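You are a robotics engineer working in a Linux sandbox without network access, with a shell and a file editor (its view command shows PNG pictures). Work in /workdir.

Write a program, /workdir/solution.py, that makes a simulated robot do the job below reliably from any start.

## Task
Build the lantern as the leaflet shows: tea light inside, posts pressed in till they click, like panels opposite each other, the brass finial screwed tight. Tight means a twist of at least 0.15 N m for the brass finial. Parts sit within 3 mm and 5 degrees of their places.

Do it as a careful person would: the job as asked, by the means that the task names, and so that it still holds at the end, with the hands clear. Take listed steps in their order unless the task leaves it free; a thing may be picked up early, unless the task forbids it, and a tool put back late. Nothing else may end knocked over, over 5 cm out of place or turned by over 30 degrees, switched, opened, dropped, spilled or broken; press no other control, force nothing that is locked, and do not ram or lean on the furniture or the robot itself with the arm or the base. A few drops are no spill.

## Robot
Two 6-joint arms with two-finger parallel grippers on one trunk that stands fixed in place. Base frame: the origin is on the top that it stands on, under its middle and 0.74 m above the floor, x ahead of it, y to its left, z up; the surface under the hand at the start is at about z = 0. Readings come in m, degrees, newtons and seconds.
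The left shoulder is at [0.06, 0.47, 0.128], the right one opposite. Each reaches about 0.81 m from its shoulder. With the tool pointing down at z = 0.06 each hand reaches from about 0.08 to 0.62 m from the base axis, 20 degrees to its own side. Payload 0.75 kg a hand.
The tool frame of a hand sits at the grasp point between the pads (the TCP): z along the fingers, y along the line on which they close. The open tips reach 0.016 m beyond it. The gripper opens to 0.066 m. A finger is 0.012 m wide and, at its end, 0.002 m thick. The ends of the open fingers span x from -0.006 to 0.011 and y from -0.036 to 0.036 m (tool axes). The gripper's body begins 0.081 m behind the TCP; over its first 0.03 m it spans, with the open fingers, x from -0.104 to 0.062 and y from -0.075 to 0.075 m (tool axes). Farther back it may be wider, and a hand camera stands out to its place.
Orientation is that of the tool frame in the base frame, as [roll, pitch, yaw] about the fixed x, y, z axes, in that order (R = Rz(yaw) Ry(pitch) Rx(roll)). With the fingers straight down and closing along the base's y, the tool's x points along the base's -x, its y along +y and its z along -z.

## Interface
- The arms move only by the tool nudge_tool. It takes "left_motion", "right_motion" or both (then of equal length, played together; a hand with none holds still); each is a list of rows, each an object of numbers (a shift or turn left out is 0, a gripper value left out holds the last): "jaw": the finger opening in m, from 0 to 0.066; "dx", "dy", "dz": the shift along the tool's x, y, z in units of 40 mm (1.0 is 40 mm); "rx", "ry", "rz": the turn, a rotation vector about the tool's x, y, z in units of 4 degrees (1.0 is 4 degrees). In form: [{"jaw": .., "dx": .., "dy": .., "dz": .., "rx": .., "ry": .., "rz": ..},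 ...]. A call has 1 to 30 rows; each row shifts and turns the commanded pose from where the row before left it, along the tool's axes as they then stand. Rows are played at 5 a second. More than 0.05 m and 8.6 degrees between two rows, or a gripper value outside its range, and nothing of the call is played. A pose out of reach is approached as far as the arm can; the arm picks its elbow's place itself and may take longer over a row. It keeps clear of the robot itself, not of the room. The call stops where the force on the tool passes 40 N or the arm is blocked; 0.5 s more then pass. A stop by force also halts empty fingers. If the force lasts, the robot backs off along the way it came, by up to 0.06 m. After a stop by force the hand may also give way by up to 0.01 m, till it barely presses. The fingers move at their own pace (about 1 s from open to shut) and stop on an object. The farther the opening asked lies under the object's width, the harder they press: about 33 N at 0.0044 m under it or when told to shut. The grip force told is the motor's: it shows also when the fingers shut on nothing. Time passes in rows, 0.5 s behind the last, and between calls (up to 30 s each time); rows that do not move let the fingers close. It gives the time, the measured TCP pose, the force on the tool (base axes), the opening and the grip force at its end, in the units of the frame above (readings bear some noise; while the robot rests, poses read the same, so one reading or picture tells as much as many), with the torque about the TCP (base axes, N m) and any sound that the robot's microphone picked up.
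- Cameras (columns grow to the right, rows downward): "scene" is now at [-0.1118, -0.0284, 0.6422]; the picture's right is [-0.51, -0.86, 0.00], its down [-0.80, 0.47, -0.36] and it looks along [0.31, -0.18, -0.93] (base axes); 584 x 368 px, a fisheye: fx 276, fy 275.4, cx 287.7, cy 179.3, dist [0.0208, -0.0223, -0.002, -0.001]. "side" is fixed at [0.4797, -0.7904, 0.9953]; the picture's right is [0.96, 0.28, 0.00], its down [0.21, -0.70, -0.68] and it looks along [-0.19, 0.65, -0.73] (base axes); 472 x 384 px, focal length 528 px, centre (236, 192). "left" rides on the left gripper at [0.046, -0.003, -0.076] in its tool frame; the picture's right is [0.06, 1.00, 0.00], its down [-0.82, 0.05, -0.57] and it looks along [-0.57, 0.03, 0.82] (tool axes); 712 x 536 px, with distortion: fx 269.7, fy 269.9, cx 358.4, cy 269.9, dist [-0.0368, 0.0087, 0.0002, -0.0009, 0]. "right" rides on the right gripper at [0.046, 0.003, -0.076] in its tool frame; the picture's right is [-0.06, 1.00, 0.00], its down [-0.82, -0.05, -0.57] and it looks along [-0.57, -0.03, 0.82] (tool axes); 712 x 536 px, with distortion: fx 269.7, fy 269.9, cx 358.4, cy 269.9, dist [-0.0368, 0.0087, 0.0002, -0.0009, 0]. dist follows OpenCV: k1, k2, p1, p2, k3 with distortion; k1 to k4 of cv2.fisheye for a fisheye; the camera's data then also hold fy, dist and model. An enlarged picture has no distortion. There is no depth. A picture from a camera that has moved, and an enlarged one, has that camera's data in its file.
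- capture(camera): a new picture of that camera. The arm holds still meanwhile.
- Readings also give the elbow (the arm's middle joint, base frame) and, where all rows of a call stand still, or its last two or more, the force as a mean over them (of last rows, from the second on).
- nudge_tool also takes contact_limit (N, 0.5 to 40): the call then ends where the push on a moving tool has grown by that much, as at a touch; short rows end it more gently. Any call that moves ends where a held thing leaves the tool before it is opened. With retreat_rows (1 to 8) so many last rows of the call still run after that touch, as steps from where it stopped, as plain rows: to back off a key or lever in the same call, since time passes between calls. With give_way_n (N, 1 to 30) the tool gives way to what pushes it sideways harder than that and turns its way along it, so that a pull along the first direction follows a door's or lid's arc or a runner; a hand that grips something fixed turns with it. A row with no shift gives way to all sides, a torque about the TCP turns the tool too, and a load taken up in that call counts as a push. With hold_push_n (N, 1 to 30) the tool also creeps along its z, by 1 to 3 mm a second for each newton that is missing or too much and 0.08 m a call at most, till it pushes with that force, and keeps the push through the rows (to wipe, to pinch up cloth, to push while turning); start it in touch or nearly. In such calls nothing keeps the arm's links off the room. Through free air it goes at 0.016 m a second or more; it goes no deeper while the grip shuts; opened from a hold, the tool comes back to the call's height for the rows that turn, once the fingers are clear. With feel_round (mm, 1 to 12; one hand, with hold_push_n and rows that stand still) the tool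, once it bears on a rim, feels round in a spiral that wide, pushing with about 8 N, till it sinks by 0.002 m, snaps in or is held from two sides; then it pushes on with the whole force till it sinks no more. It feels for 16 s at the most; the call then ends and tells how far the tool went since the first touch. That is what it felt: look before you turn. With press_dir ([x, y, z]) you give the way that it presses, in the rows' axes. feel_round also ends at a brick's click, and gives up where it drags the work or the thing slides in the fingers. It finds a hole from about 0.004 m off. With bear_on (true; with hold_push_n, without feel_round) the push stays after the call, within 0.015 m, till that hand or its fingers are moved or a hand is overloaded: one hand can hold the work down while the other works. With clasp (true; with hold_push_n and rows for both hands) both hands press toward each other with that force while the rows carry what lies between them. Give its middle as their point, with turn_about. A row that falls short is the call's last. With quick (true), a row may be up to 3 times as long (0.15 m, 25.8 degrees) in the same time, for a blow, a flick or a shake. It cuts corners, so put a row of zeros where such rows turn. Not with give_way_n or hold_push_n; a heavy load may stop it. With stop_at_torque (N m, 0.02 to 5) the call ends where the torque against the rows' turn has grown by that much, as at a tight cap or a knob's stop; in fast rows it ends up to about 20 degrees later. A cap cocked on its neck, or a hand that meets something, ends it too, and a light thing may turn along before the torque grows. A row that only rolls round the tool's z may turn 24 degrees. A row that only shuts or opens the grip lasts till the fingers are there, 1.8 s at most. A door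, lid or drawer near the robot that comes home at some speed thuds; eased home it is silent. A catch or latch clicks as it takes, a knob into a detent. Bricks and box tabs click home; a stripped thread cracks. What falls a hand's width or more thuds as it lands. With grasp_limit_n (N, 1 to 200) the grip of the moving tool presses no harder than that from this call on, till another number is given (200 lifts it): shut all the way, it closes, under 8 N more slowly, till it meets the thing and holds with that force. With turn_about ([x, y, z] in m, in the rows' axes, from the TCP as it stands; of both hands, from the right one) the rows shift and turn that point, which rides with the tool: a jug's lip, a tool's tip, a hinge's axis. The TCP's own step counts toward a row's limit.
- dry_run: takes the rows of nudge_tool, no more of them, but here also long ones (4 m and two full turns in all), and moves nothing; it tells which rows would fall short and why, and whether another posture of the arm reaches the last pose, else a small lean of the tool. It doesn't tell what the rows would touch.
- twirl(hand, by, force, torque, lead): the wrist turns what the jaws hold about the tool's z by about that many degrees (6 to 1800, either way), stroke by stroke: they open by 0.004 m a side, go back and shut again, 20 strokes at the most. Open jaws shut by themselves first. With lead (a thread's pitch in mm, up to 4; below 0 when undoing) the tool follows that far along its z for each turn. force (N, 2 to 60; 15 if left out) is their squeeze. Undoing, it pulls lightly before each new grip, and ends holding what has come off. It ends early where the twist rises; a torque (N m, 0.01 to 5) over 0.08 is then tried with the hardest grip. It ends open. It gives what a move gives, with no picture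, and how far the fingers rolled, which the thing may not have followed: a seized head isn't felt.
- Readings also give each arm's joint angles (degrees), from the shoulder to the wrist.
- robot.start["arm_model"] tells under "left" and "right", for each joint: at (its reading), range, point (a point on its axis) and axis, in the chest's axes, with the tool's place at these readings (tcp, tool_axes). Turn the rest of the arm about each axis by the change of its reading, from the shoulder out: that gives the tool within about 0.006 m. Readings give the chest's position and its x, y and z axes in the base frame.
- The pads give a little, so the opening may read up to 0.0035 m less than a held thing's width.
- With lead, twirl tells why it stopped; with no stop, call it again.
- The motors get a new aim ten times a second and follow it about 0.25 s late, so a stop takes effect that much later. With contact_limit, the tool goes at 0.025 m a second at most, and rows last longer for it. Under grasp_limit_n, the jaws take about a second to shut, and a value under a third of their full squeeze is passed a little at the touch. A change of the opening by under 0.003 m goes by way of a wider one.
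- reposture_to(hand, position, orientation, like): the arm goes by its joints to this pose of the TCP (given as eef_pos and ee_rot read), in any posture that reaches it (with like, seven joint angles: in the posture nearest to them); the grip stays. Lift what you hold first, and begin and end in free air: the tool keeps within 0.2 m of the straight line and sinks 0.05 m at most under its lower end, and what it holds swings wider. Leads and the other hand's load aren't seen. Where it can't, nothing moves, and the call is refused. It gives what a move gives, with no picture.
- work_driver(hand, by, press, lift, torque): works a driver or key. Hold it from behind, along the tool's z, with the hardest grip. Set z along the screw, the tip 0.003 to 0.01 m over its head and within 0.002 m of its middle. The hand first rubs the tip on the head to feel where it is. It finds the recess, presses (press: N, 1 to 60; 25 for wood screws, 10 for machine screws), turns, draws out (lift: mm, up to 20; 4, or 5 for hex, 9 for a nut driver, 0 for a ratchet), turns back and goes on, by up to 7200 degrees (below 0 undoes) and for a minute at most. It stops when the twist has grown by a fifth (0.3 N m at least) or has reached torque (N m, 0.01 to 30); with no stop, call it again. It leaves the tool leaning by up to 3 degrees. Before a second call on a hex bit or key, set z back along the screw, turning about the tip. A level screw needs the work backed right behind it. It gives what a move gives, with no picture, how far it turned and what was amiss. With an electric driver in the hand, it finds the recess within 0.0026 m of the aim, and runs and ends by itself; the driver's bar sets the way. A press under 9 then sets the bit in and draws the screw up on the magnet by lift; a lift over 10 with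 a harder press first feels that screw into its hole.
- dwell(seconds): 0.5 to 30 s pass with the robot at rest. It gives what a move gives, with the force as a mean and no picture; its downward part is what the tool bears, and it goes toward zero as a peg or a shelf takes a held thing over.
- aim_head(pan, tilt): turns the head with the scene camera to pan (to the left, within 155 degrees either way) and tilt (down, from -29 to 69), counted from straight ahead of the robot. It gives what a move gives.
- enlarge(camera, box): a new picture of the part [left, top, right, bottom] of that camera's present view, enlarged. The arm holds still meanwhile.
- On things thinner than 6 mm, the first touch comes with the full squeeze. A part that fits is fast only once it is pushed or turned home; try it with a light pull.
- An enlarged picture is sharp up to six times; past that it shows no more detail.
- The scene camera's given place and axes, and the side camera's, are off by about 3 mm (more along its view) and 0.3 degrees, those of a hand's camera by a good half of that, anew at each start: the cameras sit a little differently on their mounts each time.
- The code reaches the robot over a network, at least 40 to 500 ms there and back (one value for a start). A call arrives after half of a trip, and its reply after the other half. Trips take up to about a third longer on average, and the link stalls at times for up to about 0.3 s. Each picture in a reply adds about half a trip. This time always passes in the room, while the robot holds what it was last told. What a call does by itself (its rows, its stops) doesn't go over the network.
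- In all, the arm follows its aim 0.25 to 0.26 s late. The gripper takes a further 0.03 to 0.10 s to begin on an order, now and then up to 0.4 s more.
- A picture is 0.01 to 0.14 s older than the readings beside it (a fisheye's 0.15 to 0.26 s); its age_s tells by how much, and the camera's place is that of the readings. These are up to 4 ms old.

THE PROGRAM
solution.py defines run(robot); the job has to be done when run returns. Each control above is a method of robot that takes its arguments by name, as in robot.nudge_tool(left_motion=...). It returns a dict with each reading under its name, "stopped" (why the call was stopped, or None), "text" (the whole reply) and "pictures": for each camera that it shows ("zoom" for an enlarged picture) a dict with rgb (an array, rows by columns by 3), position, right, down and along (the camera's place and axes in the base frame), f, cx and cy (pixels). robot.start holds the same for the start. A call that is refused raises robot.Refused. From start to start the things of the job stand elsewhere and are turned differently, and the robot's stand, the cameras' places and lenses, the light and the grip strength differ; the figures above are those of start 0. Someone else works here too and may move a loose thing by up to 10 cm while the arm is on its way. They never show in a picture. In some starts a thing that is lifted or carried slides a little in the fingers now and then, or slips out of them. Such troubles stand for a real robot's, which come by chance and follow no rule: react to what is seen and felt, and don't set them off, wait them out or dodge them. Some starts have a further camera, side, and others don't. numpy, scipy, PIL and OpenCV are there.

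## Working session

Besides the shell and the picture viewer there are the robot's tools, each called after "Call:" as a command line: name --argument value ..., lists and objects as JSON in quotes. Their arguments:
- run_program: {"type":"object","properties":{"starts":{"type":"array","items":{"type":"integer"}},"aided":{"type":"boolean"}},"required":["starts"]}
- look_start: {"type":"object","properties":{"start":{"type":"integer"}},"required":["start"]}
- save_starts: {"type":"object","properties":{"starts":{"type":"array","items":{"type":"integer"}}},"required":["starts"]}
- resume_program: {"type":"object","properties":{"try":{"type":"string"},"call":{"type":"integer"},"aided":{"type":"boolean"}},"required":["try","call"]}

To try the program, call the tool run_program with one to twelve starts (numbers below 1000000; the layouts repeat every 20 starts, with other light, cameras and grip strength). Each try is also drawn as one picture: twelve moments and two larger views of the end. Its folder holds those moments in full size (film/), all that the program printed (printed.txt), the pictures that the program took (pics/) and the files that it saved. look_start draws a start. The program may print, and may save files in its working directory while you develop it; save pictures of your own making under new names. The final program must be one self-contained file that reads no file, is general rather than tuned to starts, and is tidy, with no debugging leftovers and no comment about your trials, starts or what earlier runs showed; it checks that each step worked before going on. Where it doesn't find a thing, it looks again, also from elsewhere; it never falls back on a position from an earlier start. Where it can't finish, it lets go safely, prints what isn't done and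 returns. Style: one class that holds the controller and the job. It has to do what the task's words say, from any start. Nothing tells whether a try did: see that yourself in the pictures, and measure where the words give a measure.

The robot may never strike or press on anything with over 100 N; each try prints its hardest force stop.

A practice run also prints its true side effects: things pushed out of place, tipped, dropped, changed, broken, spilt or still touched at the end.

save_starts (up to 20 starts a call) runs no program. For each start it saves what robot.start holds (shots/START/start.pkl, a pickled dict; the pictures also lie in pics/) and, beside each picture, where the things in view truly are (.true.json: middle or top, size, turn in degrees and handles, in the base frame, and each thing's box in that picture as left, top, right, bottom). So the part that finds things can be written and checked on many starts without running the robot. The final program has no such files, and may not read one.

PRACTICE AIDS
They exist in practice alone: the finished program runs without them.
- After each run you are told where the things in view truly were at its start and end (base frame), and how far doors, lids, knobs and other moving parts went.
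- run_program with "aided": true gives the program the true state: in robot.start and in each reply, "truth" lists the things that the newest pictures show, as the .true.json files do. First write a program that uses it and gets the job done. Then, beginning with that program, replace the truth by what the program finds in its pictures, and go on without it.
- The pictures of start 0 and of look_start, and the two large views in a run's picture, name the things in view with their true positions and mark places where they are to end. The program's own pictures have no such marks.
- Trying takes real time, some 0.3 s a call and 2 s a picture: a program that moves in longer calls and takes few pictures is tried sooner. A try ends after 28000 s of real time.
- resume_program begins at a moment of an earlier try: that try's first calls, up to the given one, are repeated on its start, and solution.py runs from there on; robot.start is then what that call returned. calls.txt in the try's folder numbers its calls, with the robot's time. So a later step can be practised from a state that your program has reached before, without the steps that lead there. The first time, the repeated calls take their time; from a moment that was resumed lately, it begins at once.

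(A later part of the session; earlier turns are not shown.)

```bash
cd /workdir; cat src/c_arm.py
```

```text
# ---------------------------------------------------------------------------- the controller

JOINT_AXES = np.eye(3)[[2, 1, 1, 2, 1, 2]]
JOINT_RANGE = np.array([[-170, -88, 9, -110, 10, -168], [170, 78, 160, 110, 122, 168]]) * DEG
FRICTION = np.array([0.34, 0.39, 0.33, 0.12, 0.12, 0.26]) * DEG
STIFFNESS = np.array([70, 200, 220, 25, 75, 12])
LEVERS = np.array([0.55, 0.55, 0.4, 0.25, 0.25, 0.2])
ELBOW = (-0.06, 0, 0.295)
WIDEST = 0.066
BACK = 0.045
AWAY = 0.02
HOVER = 0.01
STROKE = 150
TWIST = 0.38


def grasp(yaw, tilt, at=(0, 0, 0)):
    """The tool's pose with its pads at a point and its fingers leaning from straight down toward a bearing."""
    result = pose(turn=(0, 0, yaw)) @ pose(turn=(0, 180 - tilt, 0))
    result[:3, 3] = at - result[:3, :3] @ PAD
    return result


def reachable(joints):
    return ((joints > JOINT_RANGE[0]) & (joints < JOINT_RANGE[1])).all()


def in_place(frame, seat):
    miss = gap(seat, frame)
    return np.linalg.norm(miss[:3]) < 0.004 and np.linalg.norm(miss[3:5]) < 5 * DEG


def new_part(kind, frame=None):
    """A part of the kit: its pose if known, its pose in the tool's frame while held, and in the base's once fitted."""
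    return SimpleNamespace(kind=kind, shape=SHAPES[kind], pose=frame, hold=None, seat=None)


class Unfinished(Exception):
    """The job can't go on."""


class Mishap(Exception):
    """A step went wrong, and is worth another try."""


class Lantern:
    def __init__(self, robot):
        self.robot = robot
        self.readings = dict(robot.start)
        self.plain = dict(robot.start["pictures"])
        self.stand = np.eye(4)
        self.scene = None
        self.mat_colours = {}
        self.parts = {}
        self.steps = list(STEPS)
        self.clicks = 0
        self.plan_in_hand = None
        self.setbacks = Counter()
        self.arms = {hand: self.describe_arm(hand) for hand in HANDS}

    def ask(self, control, **arguments):
        reply = getattr(self.robot, control)(**arguments)
        self.readings.update(reply)
        heard = str(reply.get("heard", ""))
        self.clicks += heard.count("snap") - heard.count("pop")
        if "commanded pose is now the measured one" in reply["text"]:
            for hand in HANDS:
                if hand + "_motion" in arguments or hand == arguments.get("hand"):
                    self.arms[hand].aim, self.arms[hand].planned = self.read_pose(hand), None
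        return reply

    # ------------------------------------------------------------------------ the arms' model

    def describe_arm(self, hand):
        model = self.robot.start["arm_model"][hand]
        points = np.array([model["point"][joint] for joint in (1, 3, 5)] + [model["tcp"]])
        upper, fore, tool = np.linalg.norm(np.diff(points, axis=0), axis=1)
        errors = np.tile([0.8 * MM] * 3 + [0.1 * DEG] * 3, (8, 1))
        errors[0], errors[7] = [5 * MM] * 3 + [0.6 * DEG] * 3, [1.7 * MM] * 3 + [0.2 * DEG] * 3
        errors[6] *= 0.1
        errors[1:7, 3:] += JOINT_AXES * DEG
        read = self.read_pose(hand)
        return SimpleNamespace(shoulder=points[0] + self.readings["chest position"], lengths=(upper, fore, tool),
                               mount=inverse(read) @ lens_pose(self.plain[hand]), aim=read, planned=None,
                               sag=np.zeros(6), way=np.zeros(6),
                               error_sizes=errors.ravel(), errors=np.zeros((8, 6)), sightings=[], held=None)

    def read_pose(self, hand):
        turn = Rotation.from_euler("xyz", self.readings[hand + "_ee_rot"], degrees=True).as_rotvec(degrees=True)
        return pose(self.readings[hand + "_eef_pos"], turn)

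    def links(self, hand, joints):
        """The frames of the arm's foot, its six joints and the tool, as the motors reckon them."""
        upper, fore, tool = self.arms[hand].lengths
        frames = [pose(self.arms[hand].shoulder)]
        for angle, axis, length in zip(joints, JOINT_AXES, (0, 0, upper, fore, 0, 0)):
            frames.append(frames[-1] @ pose(UP * length, axis * angle / DEG))
        return frames + [frames[-1] @ pose(UP * tool)]

    def joints(self, hand, read):
        upper, fore, tool = self.arms[hand].lengths
        x, y, z = read[:3, 3] - tool * read[:3, 2] - self.arms[hand].shoulder
        waist = np.arctan2(y, x)
        elbow = np.arccos(np.clip((x * x + y * y + z * z - upper ** 2 - fore ** 2) / (2 * upper * fore), -1, 1))
        shoulder = np.arctan2(np.hypot(x, y), z) - np.arctan2(fore * np.sin(elbow), upper + fore * np.cos(elbow))
        wrist = (pose(turn=(0, -(shoulder + elbow) / DEG, 0)) @ pose(turn=(0, 0, -waist / DEG)) @ read)[:3, :3]
        return np.array([waist, shoulder, elbow, np.arctan2(wrist[1, 2], wrist[0, 2]),
                         np.arccos(np.clip(wrist[2, 2], -1, 1)), np.arctan2(wrist[2, 1], -wrist[2, 0])])

    def warp(self, hand, frames):
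        """What turns a read pose into the true one in the board's frame, at this posture."""
        result = self.stand
        for frame, error in zip(frames, self.arms[hand].errors):
            result = result @ frame @ moved(np.eye(4), error) @ inverse(frame)
        return result

    def tool_at(self, hand, joints):
        frames = self.links(hand, joints)
        return self.warp(hand, frames[:7]) @ frames[7]

    def posture(self, hand):
        return self.joints(hand, self.read_pose(hand))

    def tool(self, hand):
        return self.tool_at(hand, self.posture(hand))

    def posture_for(self, hand, tool, rounds=3):
        """The joint readings at which the tool truly has this pose."""
        joints = self.joints(hand, inverse(self.stand) @ tool)
        for _ in range(rounds):
            joints = self.joints(hand, inverse(self.warp(hand, self.links(hand, joints)[:7])) @ tool)
        return joints

    def lens_frames(self, hand, read_lens):
        return self.links(hand, self.joints(hand, read_lens @ inverse(self.arms[hand].mount)))[:7] + [read_lens]

    def calibrate(self, hand, read_lens, true_lens, covariance):
        """Adds a sighting of the grid and finds the small errors of the links that explain all sightings best."""
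        arm = self.arms[hand]
        noise = np.linalg.inv(np.linalg.cholesky(covariance + np.diag([0.35 * MM] * 3 + [0.07 * DEG] * 3) ** 2))
        frames = self.lens_frames(hand, read_lens)
        slopes = np.hstack([doubt([1 / MM] * 3, [1 / DEG] * 3, self.stand @ frame,
                                  self.stand[:3, :3] @ (frame - read_lens)[:3, 3]) for frame in frames])
        arm.sightings.append((frames, true_lens, noise, noise @ slopes * arm.error_sizes))
        slopes = np.vstack([sighting[3] for sighting in arm.sightings])
        for _ in range(2):
            misses = np.concatenate([noise @ gap(self.warp(hand, frames) @ frames[7], seen)
                                     for frames, seen, noise, _ in arm.sightings])
            step = np.linalg.solve(slopes.T @ slopes + np.eye(48), slopes.T @ misses - arm.errors.ravel() / arm.error_sizes)
            arm.errors = arm.errors + (step * arm.error_sizes).reshape(8, 6)

    # ------------------------------------------------------------------------ moving

    def rows(self, hand, aims):
        rows, arm = [], self.arms[hand]
        for aim in aims:
            step = gap(arm.aim, aim)
            count = int(max(np.linalg.norm(step[:3]) / 0.045, np.linalg.norm(step[3:]) / (8 * DEG))) + 1
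            for _ in range(count):
                local = (step.reshape(2, 3) / count) @ arm.aim[:3, :3] / [[0.04], [4 * DEG]]
                rows.append(dict(zip(("dx", "dy", "dz", "rx", "ry", "rz"), local.ravel().tolist())))
                arm.aim = moved(arm.aim, step / count)
        return rows

    def play(self, hand, aims, jaw=None):
        rows = self.rows(hand, aims)
        if jaw is not None:
            rows[0]["jaw"] = float(jaw)
        for first in range(0, len(rows), 30):
            stopped = self.ask("nudge_tool", **{hand + "_motion": rows[first:first + 30]})["stopped"]
            if stopped:
                self.arms[hand].aim, self.arms[hand].planned = self.read_pose(hand), None
                raise Mishap(f"the {hand} arm was stopped: {stopped}")

    def follow(self, hand, path, jaw=None, gain=0.7, push=0):
        """Moves through postures, aiming beyond each by what friction, weight and a push hold the joints back.

        The gain tells how much of the miss at the end is put down to weight; it is nought where things may touch.
        """
        arm, aims = self.arms[hand], []
        starts = [self.posture(hand) if arm.planned is None else arm.planned, *path]
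        for before, joints, extra in zip(starts, path, np.broadcast_to(push, (len(path), 6))):
            arm.way = np.clip(arm.way + (joints - before) / (0.06 * DEG), -1, 1)
            aims.append(self.links(hand, joints + arm.sag + FRICTION * arm.way + extra)[7])
        arm.planned = path[-1]
        self.play(hand, aims, jaw)
        arm.sag = np.clip(arm.sag + gain * np.clip(path[-1] - self.posture(hand), -DEG, DEG), -2.5 * DEG, 2.5 * DEG)

    def line(self, hand, start, goal, pace):
        """Postures along a straight line of the tool, so far apart, ending gently."""
        step = gap(start, goal)
        count = int(max(np.linalg.norm(step[:3]), 0.2 * np.linalg.norm(step[3:])) / pace) + 1
        shares = [*np.arange(1, count) / count, *([1 - 0.3 / count] if count > 1 else []), 1]
        return [self.posture_for(hand, moved(start, step * share)) for share in shares]

    def glide(self, hand, goal, pace=0.012, **options):
        self.follow(hand, self.line(hand, self.tool(hand), goal, pace), **options)

    def approach(self, hand, goal, back, point=PAD, short=0.0, slack=1.2 * MM, tries=4):
        """Comes to a pose, or a share short of it, from some way back and with every joint sliding.

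        That can be repeated closely, so it is done again until a point of the tool arrives where it should.
        """
        end = self.posture_for(hand, goal)
        run = end - self.posture_for(hand, pose(back) @ goal)
        run = np.copysign(np.maximum(abs(run), 0.25 * DEG), run)
        path = [end - run * (short + share * (1 - short)) for share in (1, 1, 0.65, 0.35, 0.15, 0)]
        for _ in range(tries):
            self.follow(hand, path, gain=0.55)
            miss = carry(self.tool(hand), point) - carry(self.tool_at(hand, path[-1]), point)
            self.note('near', np.round(miss * 1000, 1), gmm(self.tool_at(hand, path[-1]), self.tool(hand))[3:])
            if np.linalg.norm(miss * [1, 1, 0.7]) < slack:
                return True
        return False

    def bear_down(self, hand, forces=(0,), drive=0, point=PAD):
        """Aims where the arm is, but for these forces in turn, straight down at a point of the tool.

        Only the shoulder is helped over its friction (drive: 1 down, -1 up), so that nothing pushes sideways.
        """
        arm, joints = self.arms[hand], self.posture(hand)
        frames = self.links(hand, joints)
        levers = [np.cross(frame[:3, :3] @ axis, carry(frames[7], point) - frame[:3, 3])[2]
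                  for frame, axis in zip(frames[1:], JOINT_AXES)]
        arm.planned, arm.way = joints, np.eye(6)[1] * drive
        self.follow(hand, [joints] * len(forces), gain=0, push=-np.outer(forces, levers) / STIFFNESS)

    def roll(self, hand, angle, pace, **options):
        """Turns the last joint alone, by so much a row, and tells whether something stopped it."""
        arm, count = self.arms[hand], int(np.ceil(abs(angle) / pace))
        stopped = self.ask("nudge_tool", **{hand + "_motion": [{"rz": angle / count / 4}] * count}, **options)["stopped"]
        if stopped:
            arm.aim, arm.planned = self.read_pose(hand), self.posture(hand)
        else:
            arm.aim, arm.planned = arm.aim @ pose(turn=(0, 0, angle)), arm.planned + np.eye(6)[5] * angle * DEG
        return bool(stopped)

    def set_jaw(self, hand, opening, **options):
        return self.ask("nudge_tool", **{hand + "_motion": [{"jaw": float(opening)}]}, **options)

    # ------------------------------------------------------------------------ keeping clear

    def fixtures(self):
        pedestals = [solid for arm in self.arms.values() for solid in placed(PEDESTAL, self.stand @ pose(arm.shoulder * [1, 1, 0]))]
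        return placed([TABLE, BOARD, HOLDER, RACK] + SURROUNDINGS, np.eye(4)) + placed(MAST, self.stand) + pedestals

    def part_solids(self, without=()):
        return [solid for name, part in self.parts.items() if name not in without and part.pose is not None
                for solid in placed(part.shape.solids, part.pose)]

    def arm_solids(self, hand, lens=True):
        opening, joints = self.readings[hand + "_width"], self.posture(hand)
        frames = self.links(hand, joints)
        gripper = finger(opening, 1) + finger(opening, -1) + PALM + [LENS] * lens
        return (placed(gripper, self.tool_at(hand, joints))
                + placed([prism(-35, 335, 84)], self.stand @ frames[2]) + placed([prism(-35, 335, 84)], self.stand @ frames[3]))

    def obstacles(self, hand, without=()):
        other = HANDS[hand == "left"]
        return self.fixtures() + self.part_solids((*without, self.arms[hand].held)) + self.arm_solids(other)

    def hand_skin(self, opening, load=None):
        """Points on the gripper, and on what it holds, with the room that each needs."""
        blade = FINGER_SKIN + [0, opening / 2, 0]
        points = np.r_[blade, blade * [1, -1, 1], PALM_SKIN]
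        room = np.interp(points[:, 2], (-0.08, 0.0), (0.005, 0.002))
        if load is not None:
            points, room = np.r_[points, load], np.r_[room, np.zeros(len(load))]
        return points, room

    def clearance(self, hand, joints, tool, skin, solids):
        """How far the elbow, the forearm and the gripper stay from the solids."""
        frames = self.links(hand, joints)
        arm = carry(self.stand, np.r_[carry(frames[2], [ELBOW]), np.linspace(frames[3][:3, 3], frames[5][:3, 3], 9)])
        points, room = np.r_[arm, carry(tool, skin[0])], np.r_[np.full(10, 0.045), skin[1]]
        near = [solid for solid, far in zip(solids, distances(points[::16], solids).min(0)) if far < 0.11]
        return min((distances(points, near).min(1) - room).min(), 0.05) if near else 0.05

    def load_skin(self, hand):
        part = self.parts.get(self.arms[hand].held)
        return carry(part.hold, part.shape.skin) if part else None

    def route(self, hand, goal, jaw, care):
        """Postures that lead to a pose by the joints, rising on the way as far as they must to keep clear.

        The room that is wanted grows with the distance from both ends, and with the care (0 to 1).
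        """
        start, end = self.posture(hand), self.posture_for(hand, goal)
        skin = self.hand_skin(max(jaw, self.readings[hand + "_width"]), self.load_skin(hand))
        solids = self.obstacles(hand)

        def room(joints):
            tool = self.tool_at(hand, joints)
            return self.clearance(hand, joints, tool, skin, solids), tool[:3, 3]

        def between(first, second, pace):
            count = int(np.linalg.norm((second - first) * LEVERS) / pace) + 1
            return list(np.linspace(first, second, count + 1)[1:])

        def free(first, second):
            path = between(first, second, 0.02)
            for joints in path[1::3] + path[0::3] + path[2::3]:
                clear, at = room(joints)
                if clear < min(0.005 + 0.015 * care, *[0.8 * near - 2 * MM + 0.1 * care * np.linalg.norm(at - there)
                                                       for near, there in ends]):
                    return False
            return True

        def lifts(joints):
            read = self.links(hand, joints)[7]
            inward = unit((self.arms[hand].shoulder - read[:3, 3]) * [1, 1, 0])
            lifted = [self.joints(hand, pose((UP + back * inward) * height) @ read)
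                      for height in (0.02, 0.045, 0.075, 0.11, 0.16, 0.22) for back in (0, 0.6)]
            lifted += [joints + np.array([0, -1, 0, 0, 1, 0]) * angle * DEG for angle in (6, 12, 20, 30)]
            lifted += [self.joints(hand, read @ pose((side, 0, -0.15 * abs(side)))) for side in (0.06, -0.06)]
            return [joints] + [each for each in lifted if reachable(each) and free(joints, each)]

        ends = [room(start), room(end)]
        vias = (start, end)
        if not free(*vias):
            ups, downs = lifts(start), lifts(end)
            pairs = sorted([(up, down) for up in ups for down in downs],
                           key=lambda pair: np.linalg.norm((np.array(pair) - [start, end]) * LEVERS, axis=1).sum())
            vias = next((pair for pair in pairs if free(*pair)), None)
            if vias is None:
                return None
        path = [start] + between(start, vias[0], 0.02) + between(*vias, 0.04) + between(vias[1], end, 0.02)
        while len(path) > 1 and np.allclose(path[-1], end):
            path.pop()
        return path[1:] + [end + 0.3 * (path[-1] - end), end]

    def travel(self, hand, goal, jaw=None, direct=False):
        for care in (1, 0.4, 0.1):
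            path = self.route(hand, goal, jaw or 0, care)
            if path:
                return self.follow(hand, path, jaw)
        if direct:
            raise Mishap(f"the {hand} arm finds no clear way")
        self.travel(hand, raised(self.parking(hand), 0.06), direct=True)
        return self.travel(hand, goal, jaw, True)

    def parking(self, hand):
        side = 1 if hand == "left" else -1
        return self.stand @ grasp(-10 * side, 0, self.arms[hand].shoulder + [0.22, -0.02 * side, 0.14])

    def park(self, hand):
        if np.linalg.norm(gap(self.tool(hand), self.parking(hand))[:3]) > 0.03:
            self.travel(hand, self.parking(hand))

    def make_room(self, hand=None):
        for other in HANDS:
            if other != hand:
                self.park(other)
```

```bash
cd /workdir; cat src/d_look.py src/e_plan.py
```

```text
    # ------------------------------------------------------------------------ looking

    def look(self, camera, target, span):
        """An enlarged picture, so many pixels of the plain one wide, around a place."""
        plain = self.plain[camera]
        height, width = plain["rgb"].shape[:2]
        lens = self.scene if camera == "scene" else self.tool(camera) @ self.arms[camera].mount
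        half = np.array([span, span if camera == "scene" else span * height / width]) / 2
        middle = np.clip(raw_pixels(plain, carry(inverse(lens), [target]))[0], half, np.array([width, height]) - half)
        box = [int(round(edge)) for edge in np.r_[middle - half, middle + half]]
        picture = self.ask("enlarge", camera=camera, box=box)["pictures"]["zoom"]
        view = SimpleNamespace(rgb=picture["rgb"], f=picture["f"], centre=np.array([picture["cx"], picture["cy"]]) - 0.5,
                               lens=lens, located=False)
        if camera != "scene":
            read = lens_pose(picture)
            view.lens = self.warp(camera, self.lens_frames(camera, read)) @ read
            sure = len(self.arms[camera].sightings) >= 3
            found = locate(view, 0 if sure else 3)
            if found and (not sure or (abs(gap(view.lens, found.lens)) < [4 * MM] * 3 + [DEG] * 3).all()):
                self.calibrate(camera, read, found.lens, found.covariance)
                self.mat_colours.setdefault(camera, found.colour)
                view.lens, view.located = found.lens, True
        view.tones = edge_image(view)
        view.colours = colour_masks(view, self.mat_colours.get(camera, self.mat_colours.get("scene", 0)))
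        view.robot = [solid for hand in HANDS for solid in self.arm_solids(hand, hand != camera)]
        return view

    def screen(self, name, views):
        """Notes in each picture what may hide a part."""
        others = self.fixtures() + self.part_solids([name])
        for view in views:
            view.screens = others + view.robot
        return views

    def measure(self, name, guess, spread, views):
        """Fits a part to pictures, and judges by its edges and its colour whether it is really there."""
        form = self.parts[name].shape
        seen = fit(form, guess, spread, self.screen(name, views))
        loose = form.colour and self.parts[name].seat is None
        seen.share = share_of(form.colour, carry(seen.pose, form.body), views) if loose else 1
        telling = form.colour in ("copper", "brass") and seen.share > 0.75
        seen.there = seen.match > (0.17 if telling else 0.24) and seen.share > 0.4 and seen.points > 30
        return seen

    def find_board(self):
        """Finds the green mat in the scene camera's view, and with its grid the camera's true pose."""
        for pan, tilt in ((0, 62), (12, 56), (-12, 66)):
            self.ask("aim_head", pan=pan, tilt=tilt)
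            self.plain["scene"] = self.ask("capture", camera="scene")["pictures"]["scene"]
            self.scene = read = lens_pose(self.plain["scene"])
            view = self.look("scene", on_plane(read, UP)[0], 280)
            logs = np.log(cv2.GaussianBlur(view.rgb.astype(np.float32), (0, 0), 2) + 8)
            green = (logs[..., 1] - logs[..., 0]) * (logs[..., 1] > np.log(60)) - (logs[..., 1] <= np.log(60))
            green = np.clip(green, *np.percentile(green, (35, 92))).astype(np.float32)
            cells = level_grid(0.5, 0.6, 0.004, MAT)
            pattern = bare_mat(cells[90:185, 65:235], UP * 99).astype(np.float32)
            trials = []
            for yaw in range(-15, 16, 3):
                frame = pose((0.3, 0, 0), (0, 0, yaw))
                flat = sample(green, pixels(view, carry(frame, cells)))
                _, score, _, (column, row) = cv2.minMaxLoc(cv2.matchTemplate(flat, pattern, cv2.TM_CCOEFF))
                trials.append((score, yaw, frame @ pose(((row - 90) * 0.004, (column - 65) * 0.004, 0))))
            view.lens = inverse(max(trials)[2]) @ read
            found = locate(view, 2)
            if found:
                self.scene, self.mat_colours["scene"] = found.lens, found.colour
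                origin = on_plane(read, unit(inverse(self.scene)[:3, 3]), 0.0)[0]
                self.stand = inverse(pose(origin, (0, 0, yaw_of(read @ inverse(self.scene)))))
                if self.measure("base", pose(UP * MAT), doubt((2, 2, 0.1), (0.05, 0.05, 1)), [self.overview()]).there:
                    return
        raise Unfinished("the board is not in sight")

    def overview(self):
        return self.look("scene", np.array([-0.02, 0, 0]), 280)

    def scene_views(self):
        return [self.look("scene", np.array([-0.02, y, 0]), 180) for y in (0.17, -0.17)]

    def peer(self, spot):
        """A picture of a spot from above, by the hand that gets there most easily."""
        solids, skin = self.fixtures() + self.part_solids(), self.hand_skin(WIDEST)
        options = [(self.strain(hand, tool, 0.01, 0.01, skin, solids, 3) + height * 12 + tilt / 50, hand, tool)
                   for hand in HANDS if self.arms[hand].held is None
                   for height in (0.17, 0.25) for tilt in (-15, 0) for yaw in range(-120, 121, 30)
                   for tool in [grasp(yaw, tilt, spot * [1, 1, 0] + carry(pose(turn=(0, 0, yaw)), (0.02, 0, height)))]]
        strain, hand, tool = min(options, key=lambda option: option[0])
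        if strain == np.inf:
            return []
        self.make_room(hand)
        self.travel(hand, tool, WIDEST)
        return [self.look(hand, spot, 480)]

    def floors(self, name):
        """The level solids on which a part may have come to rest and be seen."""
        flat = [other for other in ("base", "roof") if self.parts[name].shape.colour != "black"
                and other in self.parts and self.parts[other].pose is not None]
        return [BOARD, HOLDER, RACK] + [solid for other in flat
                                        for solid in placed(SHAPES[other].solids[:2], self.parts[other].pose)]

    def search(self, name, views):
        """The best fit of a part among the places where the pictures show its colour, or None."""
        form, floors, fits = self.parts[name].shape, self.floors(name), []
        for places in likely_places(form, self.screen(name, views), floors):
            close = sorted(views, key=lambda view: -shown(view, places[0][0] + form.body).sum() * view.f
                           / np.linalg.norm(view.lens[:3, 3] - places[0][0]))[:3]
            for spot, yaw, lean in places:
                guesses = [resting(form, spot, yaw, lean, 0, floors)]
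                rim = carry(guesses[0], form.solids[0].corners)
                heights = floor_at(rim, floors)
                if not lean and np.ptp(heights) > 0:
                    down = np.round(unit((rim - rim.mean(0)).T @ (heights.mean() - heights) * [1, 1, 0]))
                    bearing = np.arctan2(down[1], down[0]) / DEG
                    slope = np.ptp(heights) / np.ptp(rim @ down) / DEG
                    guesses += [resting(form, spot, bearing, slope * share, yaw - bearing, floors) for share in (1, 1.6)]
                tilt = 3 if lean or len(guesses) > 1 else 0.3
                fits += [self.measure(name, guess, doubt((3.5, 3.5, tilt / 2), (tilt, tilt, 8), about=guess[:3, :3] @ form.middle),
                                      close) for guess in guesses]
            best = max(fits, key=lambda seen: seen.there + seen.match * (1 + seen.share))
            if best.there:
                return self.measure(name, best.pose, doubt((1, 1, 0.5), (1, 1, 2)), views)
        return max(fits, key=lambda seen: seen.match * seen.share, default=None)

    def find(self, name, views=()):
        """Finds a part in these pictures, else in new ones of the scene camera, else from above all over the table."""
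        part, views = self.parts[name], list(views)
        last, part.pose = np.zeros(3) if part.pose is None else part.pose[:3, 3], None
        spots = sorted(LOOKOUTS, key=lambda spot: np.linalg.norm(spot - last) * last.any())
        peered = []
        for attempt in range(len(spots) + 4):
            seen = self.search(name, views) if views else None
            spot = carry(seen.pose, part.shape.middle) if seen else None
            fresh = seen and seen.share > 0.3 and all(np.linalg.norm(spot - old) > 0.03 for old in peered)
            if seen and seen.there and not (fresh and (seen.points < 200 or lean_of(seen.pose) > LYING)):
                part.pose = seen.pose
                return
            if fresh:
                peered.append(spot)
                views += self.peer(spot)
            elif attempt == 0:
                self.make_room()
                views += self.scene_views()
            elif spots:
                views += self.peer(spots.pop(0))
        raise Unfinished(f"the {name} is nowhere to be seen")

    def survey(self):
        """Finds the board, learns the arms' errors over its grid, and finds every part."""
        for hand in HANDS:
            self.follow(hand, list(np.linspace(self.posture(hand), self.joints(hand, self.parking(hand)), 12)[1:]), WIDEST)
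        self.parts["base"] = new_part("base", pose(UP * MAT))
        self.parts["base"].seat = np.eye(4)
        self.find_board()
        self.parts.update({f"post {index + 1}": new_part("post", hole) for index, hole in enumerate(POST_HOLES)})
        self.parts.update({f"panel {index + 1}": new_part("tree panel", slot) for index, slot in enumerate(PANEL_SLOTS)})
        views = self.scene_views()
        for hand, side in zip(HANDS, (1, -1)):
            for yaw, tilt, x, y, z in VANTAGES:
                if len(self.arms[hand].sightings) < 3:
                    self.travel(hand, grasp(yaw * side, tilt, np.array([x, y * side, z])))
                    view = self.look(hand, on_plane(self.tool(hand) @ self.arms[hand].mount, np.array([0, -0.25, 1]))[0], 480)
                    views += [view] * view.located
            self.park(hand)
            if len(self.arms[hand].sightings) < 3:
                raise Unfinished(f"the {hand} hand's camera doesn't make out the mat")
        for name, part in self.parts.items():
            seen = self.measure(name, part.pose, doubt((1, 1, 0.2), (0.5, 0.5, 1)), views)
            part.pose = seen.pose if seen.there else None
        for name in LOOSE:
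            self.parts[name] = new_part(name)
        for name, part in self.parts.items():
            if part.pose is None:
                self.find(name, views)
        self.sort_panels(views)

    def sort_panels(self, views):
        """Tells the copper panels from the gold ones."""
        def redness(name):
            face = carry(self.parts[name].pose, np.r_[PANEL.body, PANEL.points * [0.92, 0, 0.92] + UP * 0.004])
            return share_of("copper", face, self.screen(name, views)) - share_of("brass", face, views)
        names = sorted([name for name, part in self.parts.items() if part.shape is PANEL], key=redness)
        for name in names[:2]:
            self.parts[name].kind = "sunburst panel"

    def keep_track(self):
        """Looks whether the loose parts are still where they were, and finds those that aren't."""
        view = self.overview()
        for name in LOOSE:
            part = self.parts[name]
            if part.seat is None:
                seen = self.measure(name, part.pose, doubt((1, 1, 0.3), (0.3, 0.3, 1)), [view])
                if seen.share < 0.25 or (name == "roof" and seen.points > 100 and not seen.there):
                    self.find(name)

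    # ------------------------------------------------------------------------ planning grips

    def opening_for(self, name):
        return min(self.parts[name].shape.width + 0.016, WIDEST)

    def grips(self, name, frame):
        """The tool's poses in the frame of a part that has this pose, in groups of like ones, the best group first."""
        form = self.parts[name].shape
        if lean_of(frame) > LYING:
            height = form.grips[0][1] * MM
            waist = carry(frame, UP * np.clip(height, 0.010, 0.05))
            waist[2] = max(waist[2], floor_at(waist) + 0.0125)
            bearing = np.arctan2(frame[1, 2], frame[0, 2]) / DEG
            return [[inverse(frame) @ grasp(bearing + flip, tilt, waist)]
                    for flip, tilt in ((180, 52), (0, -42), (180, 40), (0, 0), (180, 0), (0, 25), (180, 25), (0, -25), (180, -25))]
        groups = []
        for tilt, height in form.grips:
            tips = 0.007 * np.cos(tilt * DEG) + max(0.007 * np.sin(tilt * DEG), -0.005 * np.sin(tilt * DEG))
            groups.append([grasp(yaw, tilt, UP * (height * MM + tips)) for yaw in np.arange(form.turns) * 360 / form.turns])
        return groups

    def strain(self, hand, tool, back, lift, skin, solids, limit=np.inf):
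        """How awkward it is to have the tool here, to draw it back and to raise it; endless if over the limit."""
        joints = self.joints(hand, inverse(self.stand) @ tool)
        if not reachable(joints):
            return np.inf
        poses = [tool] + [tool @ pose(UP * -share * back) for share in (0.2, 0.55, 1)]
        poses += [raised(tool, height) for height in np.linspace(0, lift, int(lift / 0.03) + 2)[1:]]
        error = inverse(self.warp(hand, self.links(hand, joints)[:7]))
        postures = np.array([self.joints(hand, error @ each) for each in poses])
        _, _, elbow, roll, pitch, twist = postures.T / DEG
        effort = ((max(0, 45 - elbow.min()) / 25) ** 2 + (abs(roll).max() / 70) ** 2
                  + (max(0, 35 - pitch.min()) / 15) ** 2 + (abs(twist).max() / 170) ** 4)
        if effort > limit or not reachable(postures):
            return np.inf
        room = []
        for joints, each in zip(postures, poses):
            room.append(self.clearance(hand, joints, each, skin, solids))
            if room[-1] < 0:
                return np.inf
        effort += 2 * max(0, 1 - min(room[1:]) / 0.008)
        return effort if effort < limit else np.inf

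    def easiest(self, hand, name, tools, back, lift, solids, limit=np.inf):
        """The least strain of these poses of the tool at a part, and which of them has it."""
        skin, best = self.hand_skin(self.opening_for(name)), None
        for index, tool in enumerate(tools):
            strain = self.strain(hand, tool, back, lift, skin, solids, best[0] if best else limit)
            best = best if strain == np.inf else (strain, index)
        return best

    def plan(self, name, start, goals, rise, solids, groups=None, limit=np.inf):
        """The hand and grip that suit both taking a part at one pose and setting it down at one of some others."""
        best, form = None, self.parts[name].shape
        for rank, grips in enumerate(groups or self.grips(name, start)):
            if distances(carry(grips[0], PALM_SKIN), form.solids).min() < 0.005:
                continue
            for hand in HANDS:
                option = (name, hand, rank)
                extra = 0.15 * rank + self.setbacks[option]
                spare = (best.strain if best else limit) - extra
                take = self.easiest(hand, name, [start @ grip for grip in grips], BACK, form.lift, solids, spare)
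                put = take and self.easiest(hand, name, [goal @ grips[take[1]] for goal in goals], AWAY, rise, solids,
                                            spare - take[0])
                if put:
                    best = SimpleNamespace(name=name, hand=hand, grip=grips[take[1]], start=start, goal=goals[put[1]],
                                           strain=take[0] + put[0] + extra, option=option, detour=False, turned=None, tight=False)
        return best

    def site(self, name):
        """The solids that will stand about when a part's turn comes, and the pose of its seat."""
        kinds = [kind for kind, _ in self.steps]
        turn, base = kinds.index(self.parts[name].kind), self.parts["base"].pose
        gone = [other for other, part in self.parts.items() if part.kind in kinds[:turn] and part.seat is None]
        built = [solid for kind, seat in self.steps[:turn] for solid in placed(SHAPES[kind].solids, base @ seat)]
        return self.fixtures() + self.part_solids([name, *gone]) + built, base @ self.steps[turn][1]

    def plan_fitting(self, name, start, limit=np.inf):
        """A plan that ends with the part in its seat."""
        part, (solids, seat) = self.parts[name], self.site(name)
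        rise = part.shape.rims[0] + HOVER
        if lean_of(start) > LYING and part.kind != "post":
            return None
        if part.kind != "finial":
            return self.plan(name, start, turned(seat, part.shape.turns), rise, solids, limit=limit)
        # The wrist screws it on, so it is held along its axis; that leans a little if the arm is too short otherwise.
        for lean, most in ((0, 3), (1.5, 3), (3, 4), (4.5, limit)):
            axes = [unit(np.cross(seat[:3, 3] - carry(self.stand, arm.shoulder), UP)) for arm in self.arms.values()]
            goals = [goal for axis in axes for goal in turned(moved(seat, np.r_[0, 0, 0, axis * lean * DEG]), 6)]
            plan = self.plan(name, start, goals, rise, solids, self.grips(name, start)[:1], most)
            if plan:
                return plan
        return None

    def free_spots(self, name, solids):
        """Level places with room around them that both arms reach, the best first."""
        spots = np.array([(x, y, 0) for x in np.arange(-0.2, 0.17, 0.02) for y in np.arange(-0.26, 0.27, 0.02)])
        spots[:, 2] = floor_at(spots)
        size = np.linalg.norm(self.parts[name].shape.corners - self.parts[name].shape.middle, axis=1).max()
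        low, high = [distances(spots + UP * height, solids[2:]).min(1) for height in (0.008, 0.1)]
        reach = np.max([np.linalg.norm(spots - carry(self.stand, arm.shoulder), axis=1) for arm in self.arms.values()], 0)
        level = abs(distances(spots, [BOARD_SIDES])[:, 0]) > size + 0.004
        merit = np.minimum(low - size, 0.04) + np.minimum(high, 0.1) - 0.4 * np.maximum(reach, 0.55)
        merit[~level | (low < size + 0.012)] = -np.inf
        chosen = []
        while len(chosen) < 6 and merit.max() > -np.inf:
            chosen.append(spots[merit.argmax()])
            merit[np.linalg.norm(spots - chosen[-1], axis=1) < 0.06] = -np.inf
        return chosen

    def plan_detour(self, name, start, solids, again=True):
        """A plan that sets the part down somewhere from where it is easier to go on: upright, if it lies."""
        part, lean = self.parts[name], lean_of(start)
        leans = [0] if lean < LYING else [lean] if part.kind == "post" else [max(0, lean - 94), *[lean] * again]
        spots = self.free_spots(name, solids + self.site(name)[0][2:])
        for lean, spot in [(lean, spot) for lean in leans for spot in spots]:
            goals = [resting(part.shape, spot, yaw, lean) for yaw in range(0, 360, 30)]
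            for _ in range(1 if lean < LYING else 6):
                plan = self.plan(name, start, goals, HOVER, solids)
                if not plan:
                    break
                after = plan.goal if lean > LYING else resting(part.shape, spot, yaw_of(plan.goal), 0)
                if self.plan_fitting(name, after, 4) or (lean > LYING and again and self.plan_detour(name, after, solids, False)):
                    return plan
                goals = [goal for goal in goals if abs(gap(goal, plan.goal)).max() > 0.6]
        return None
```

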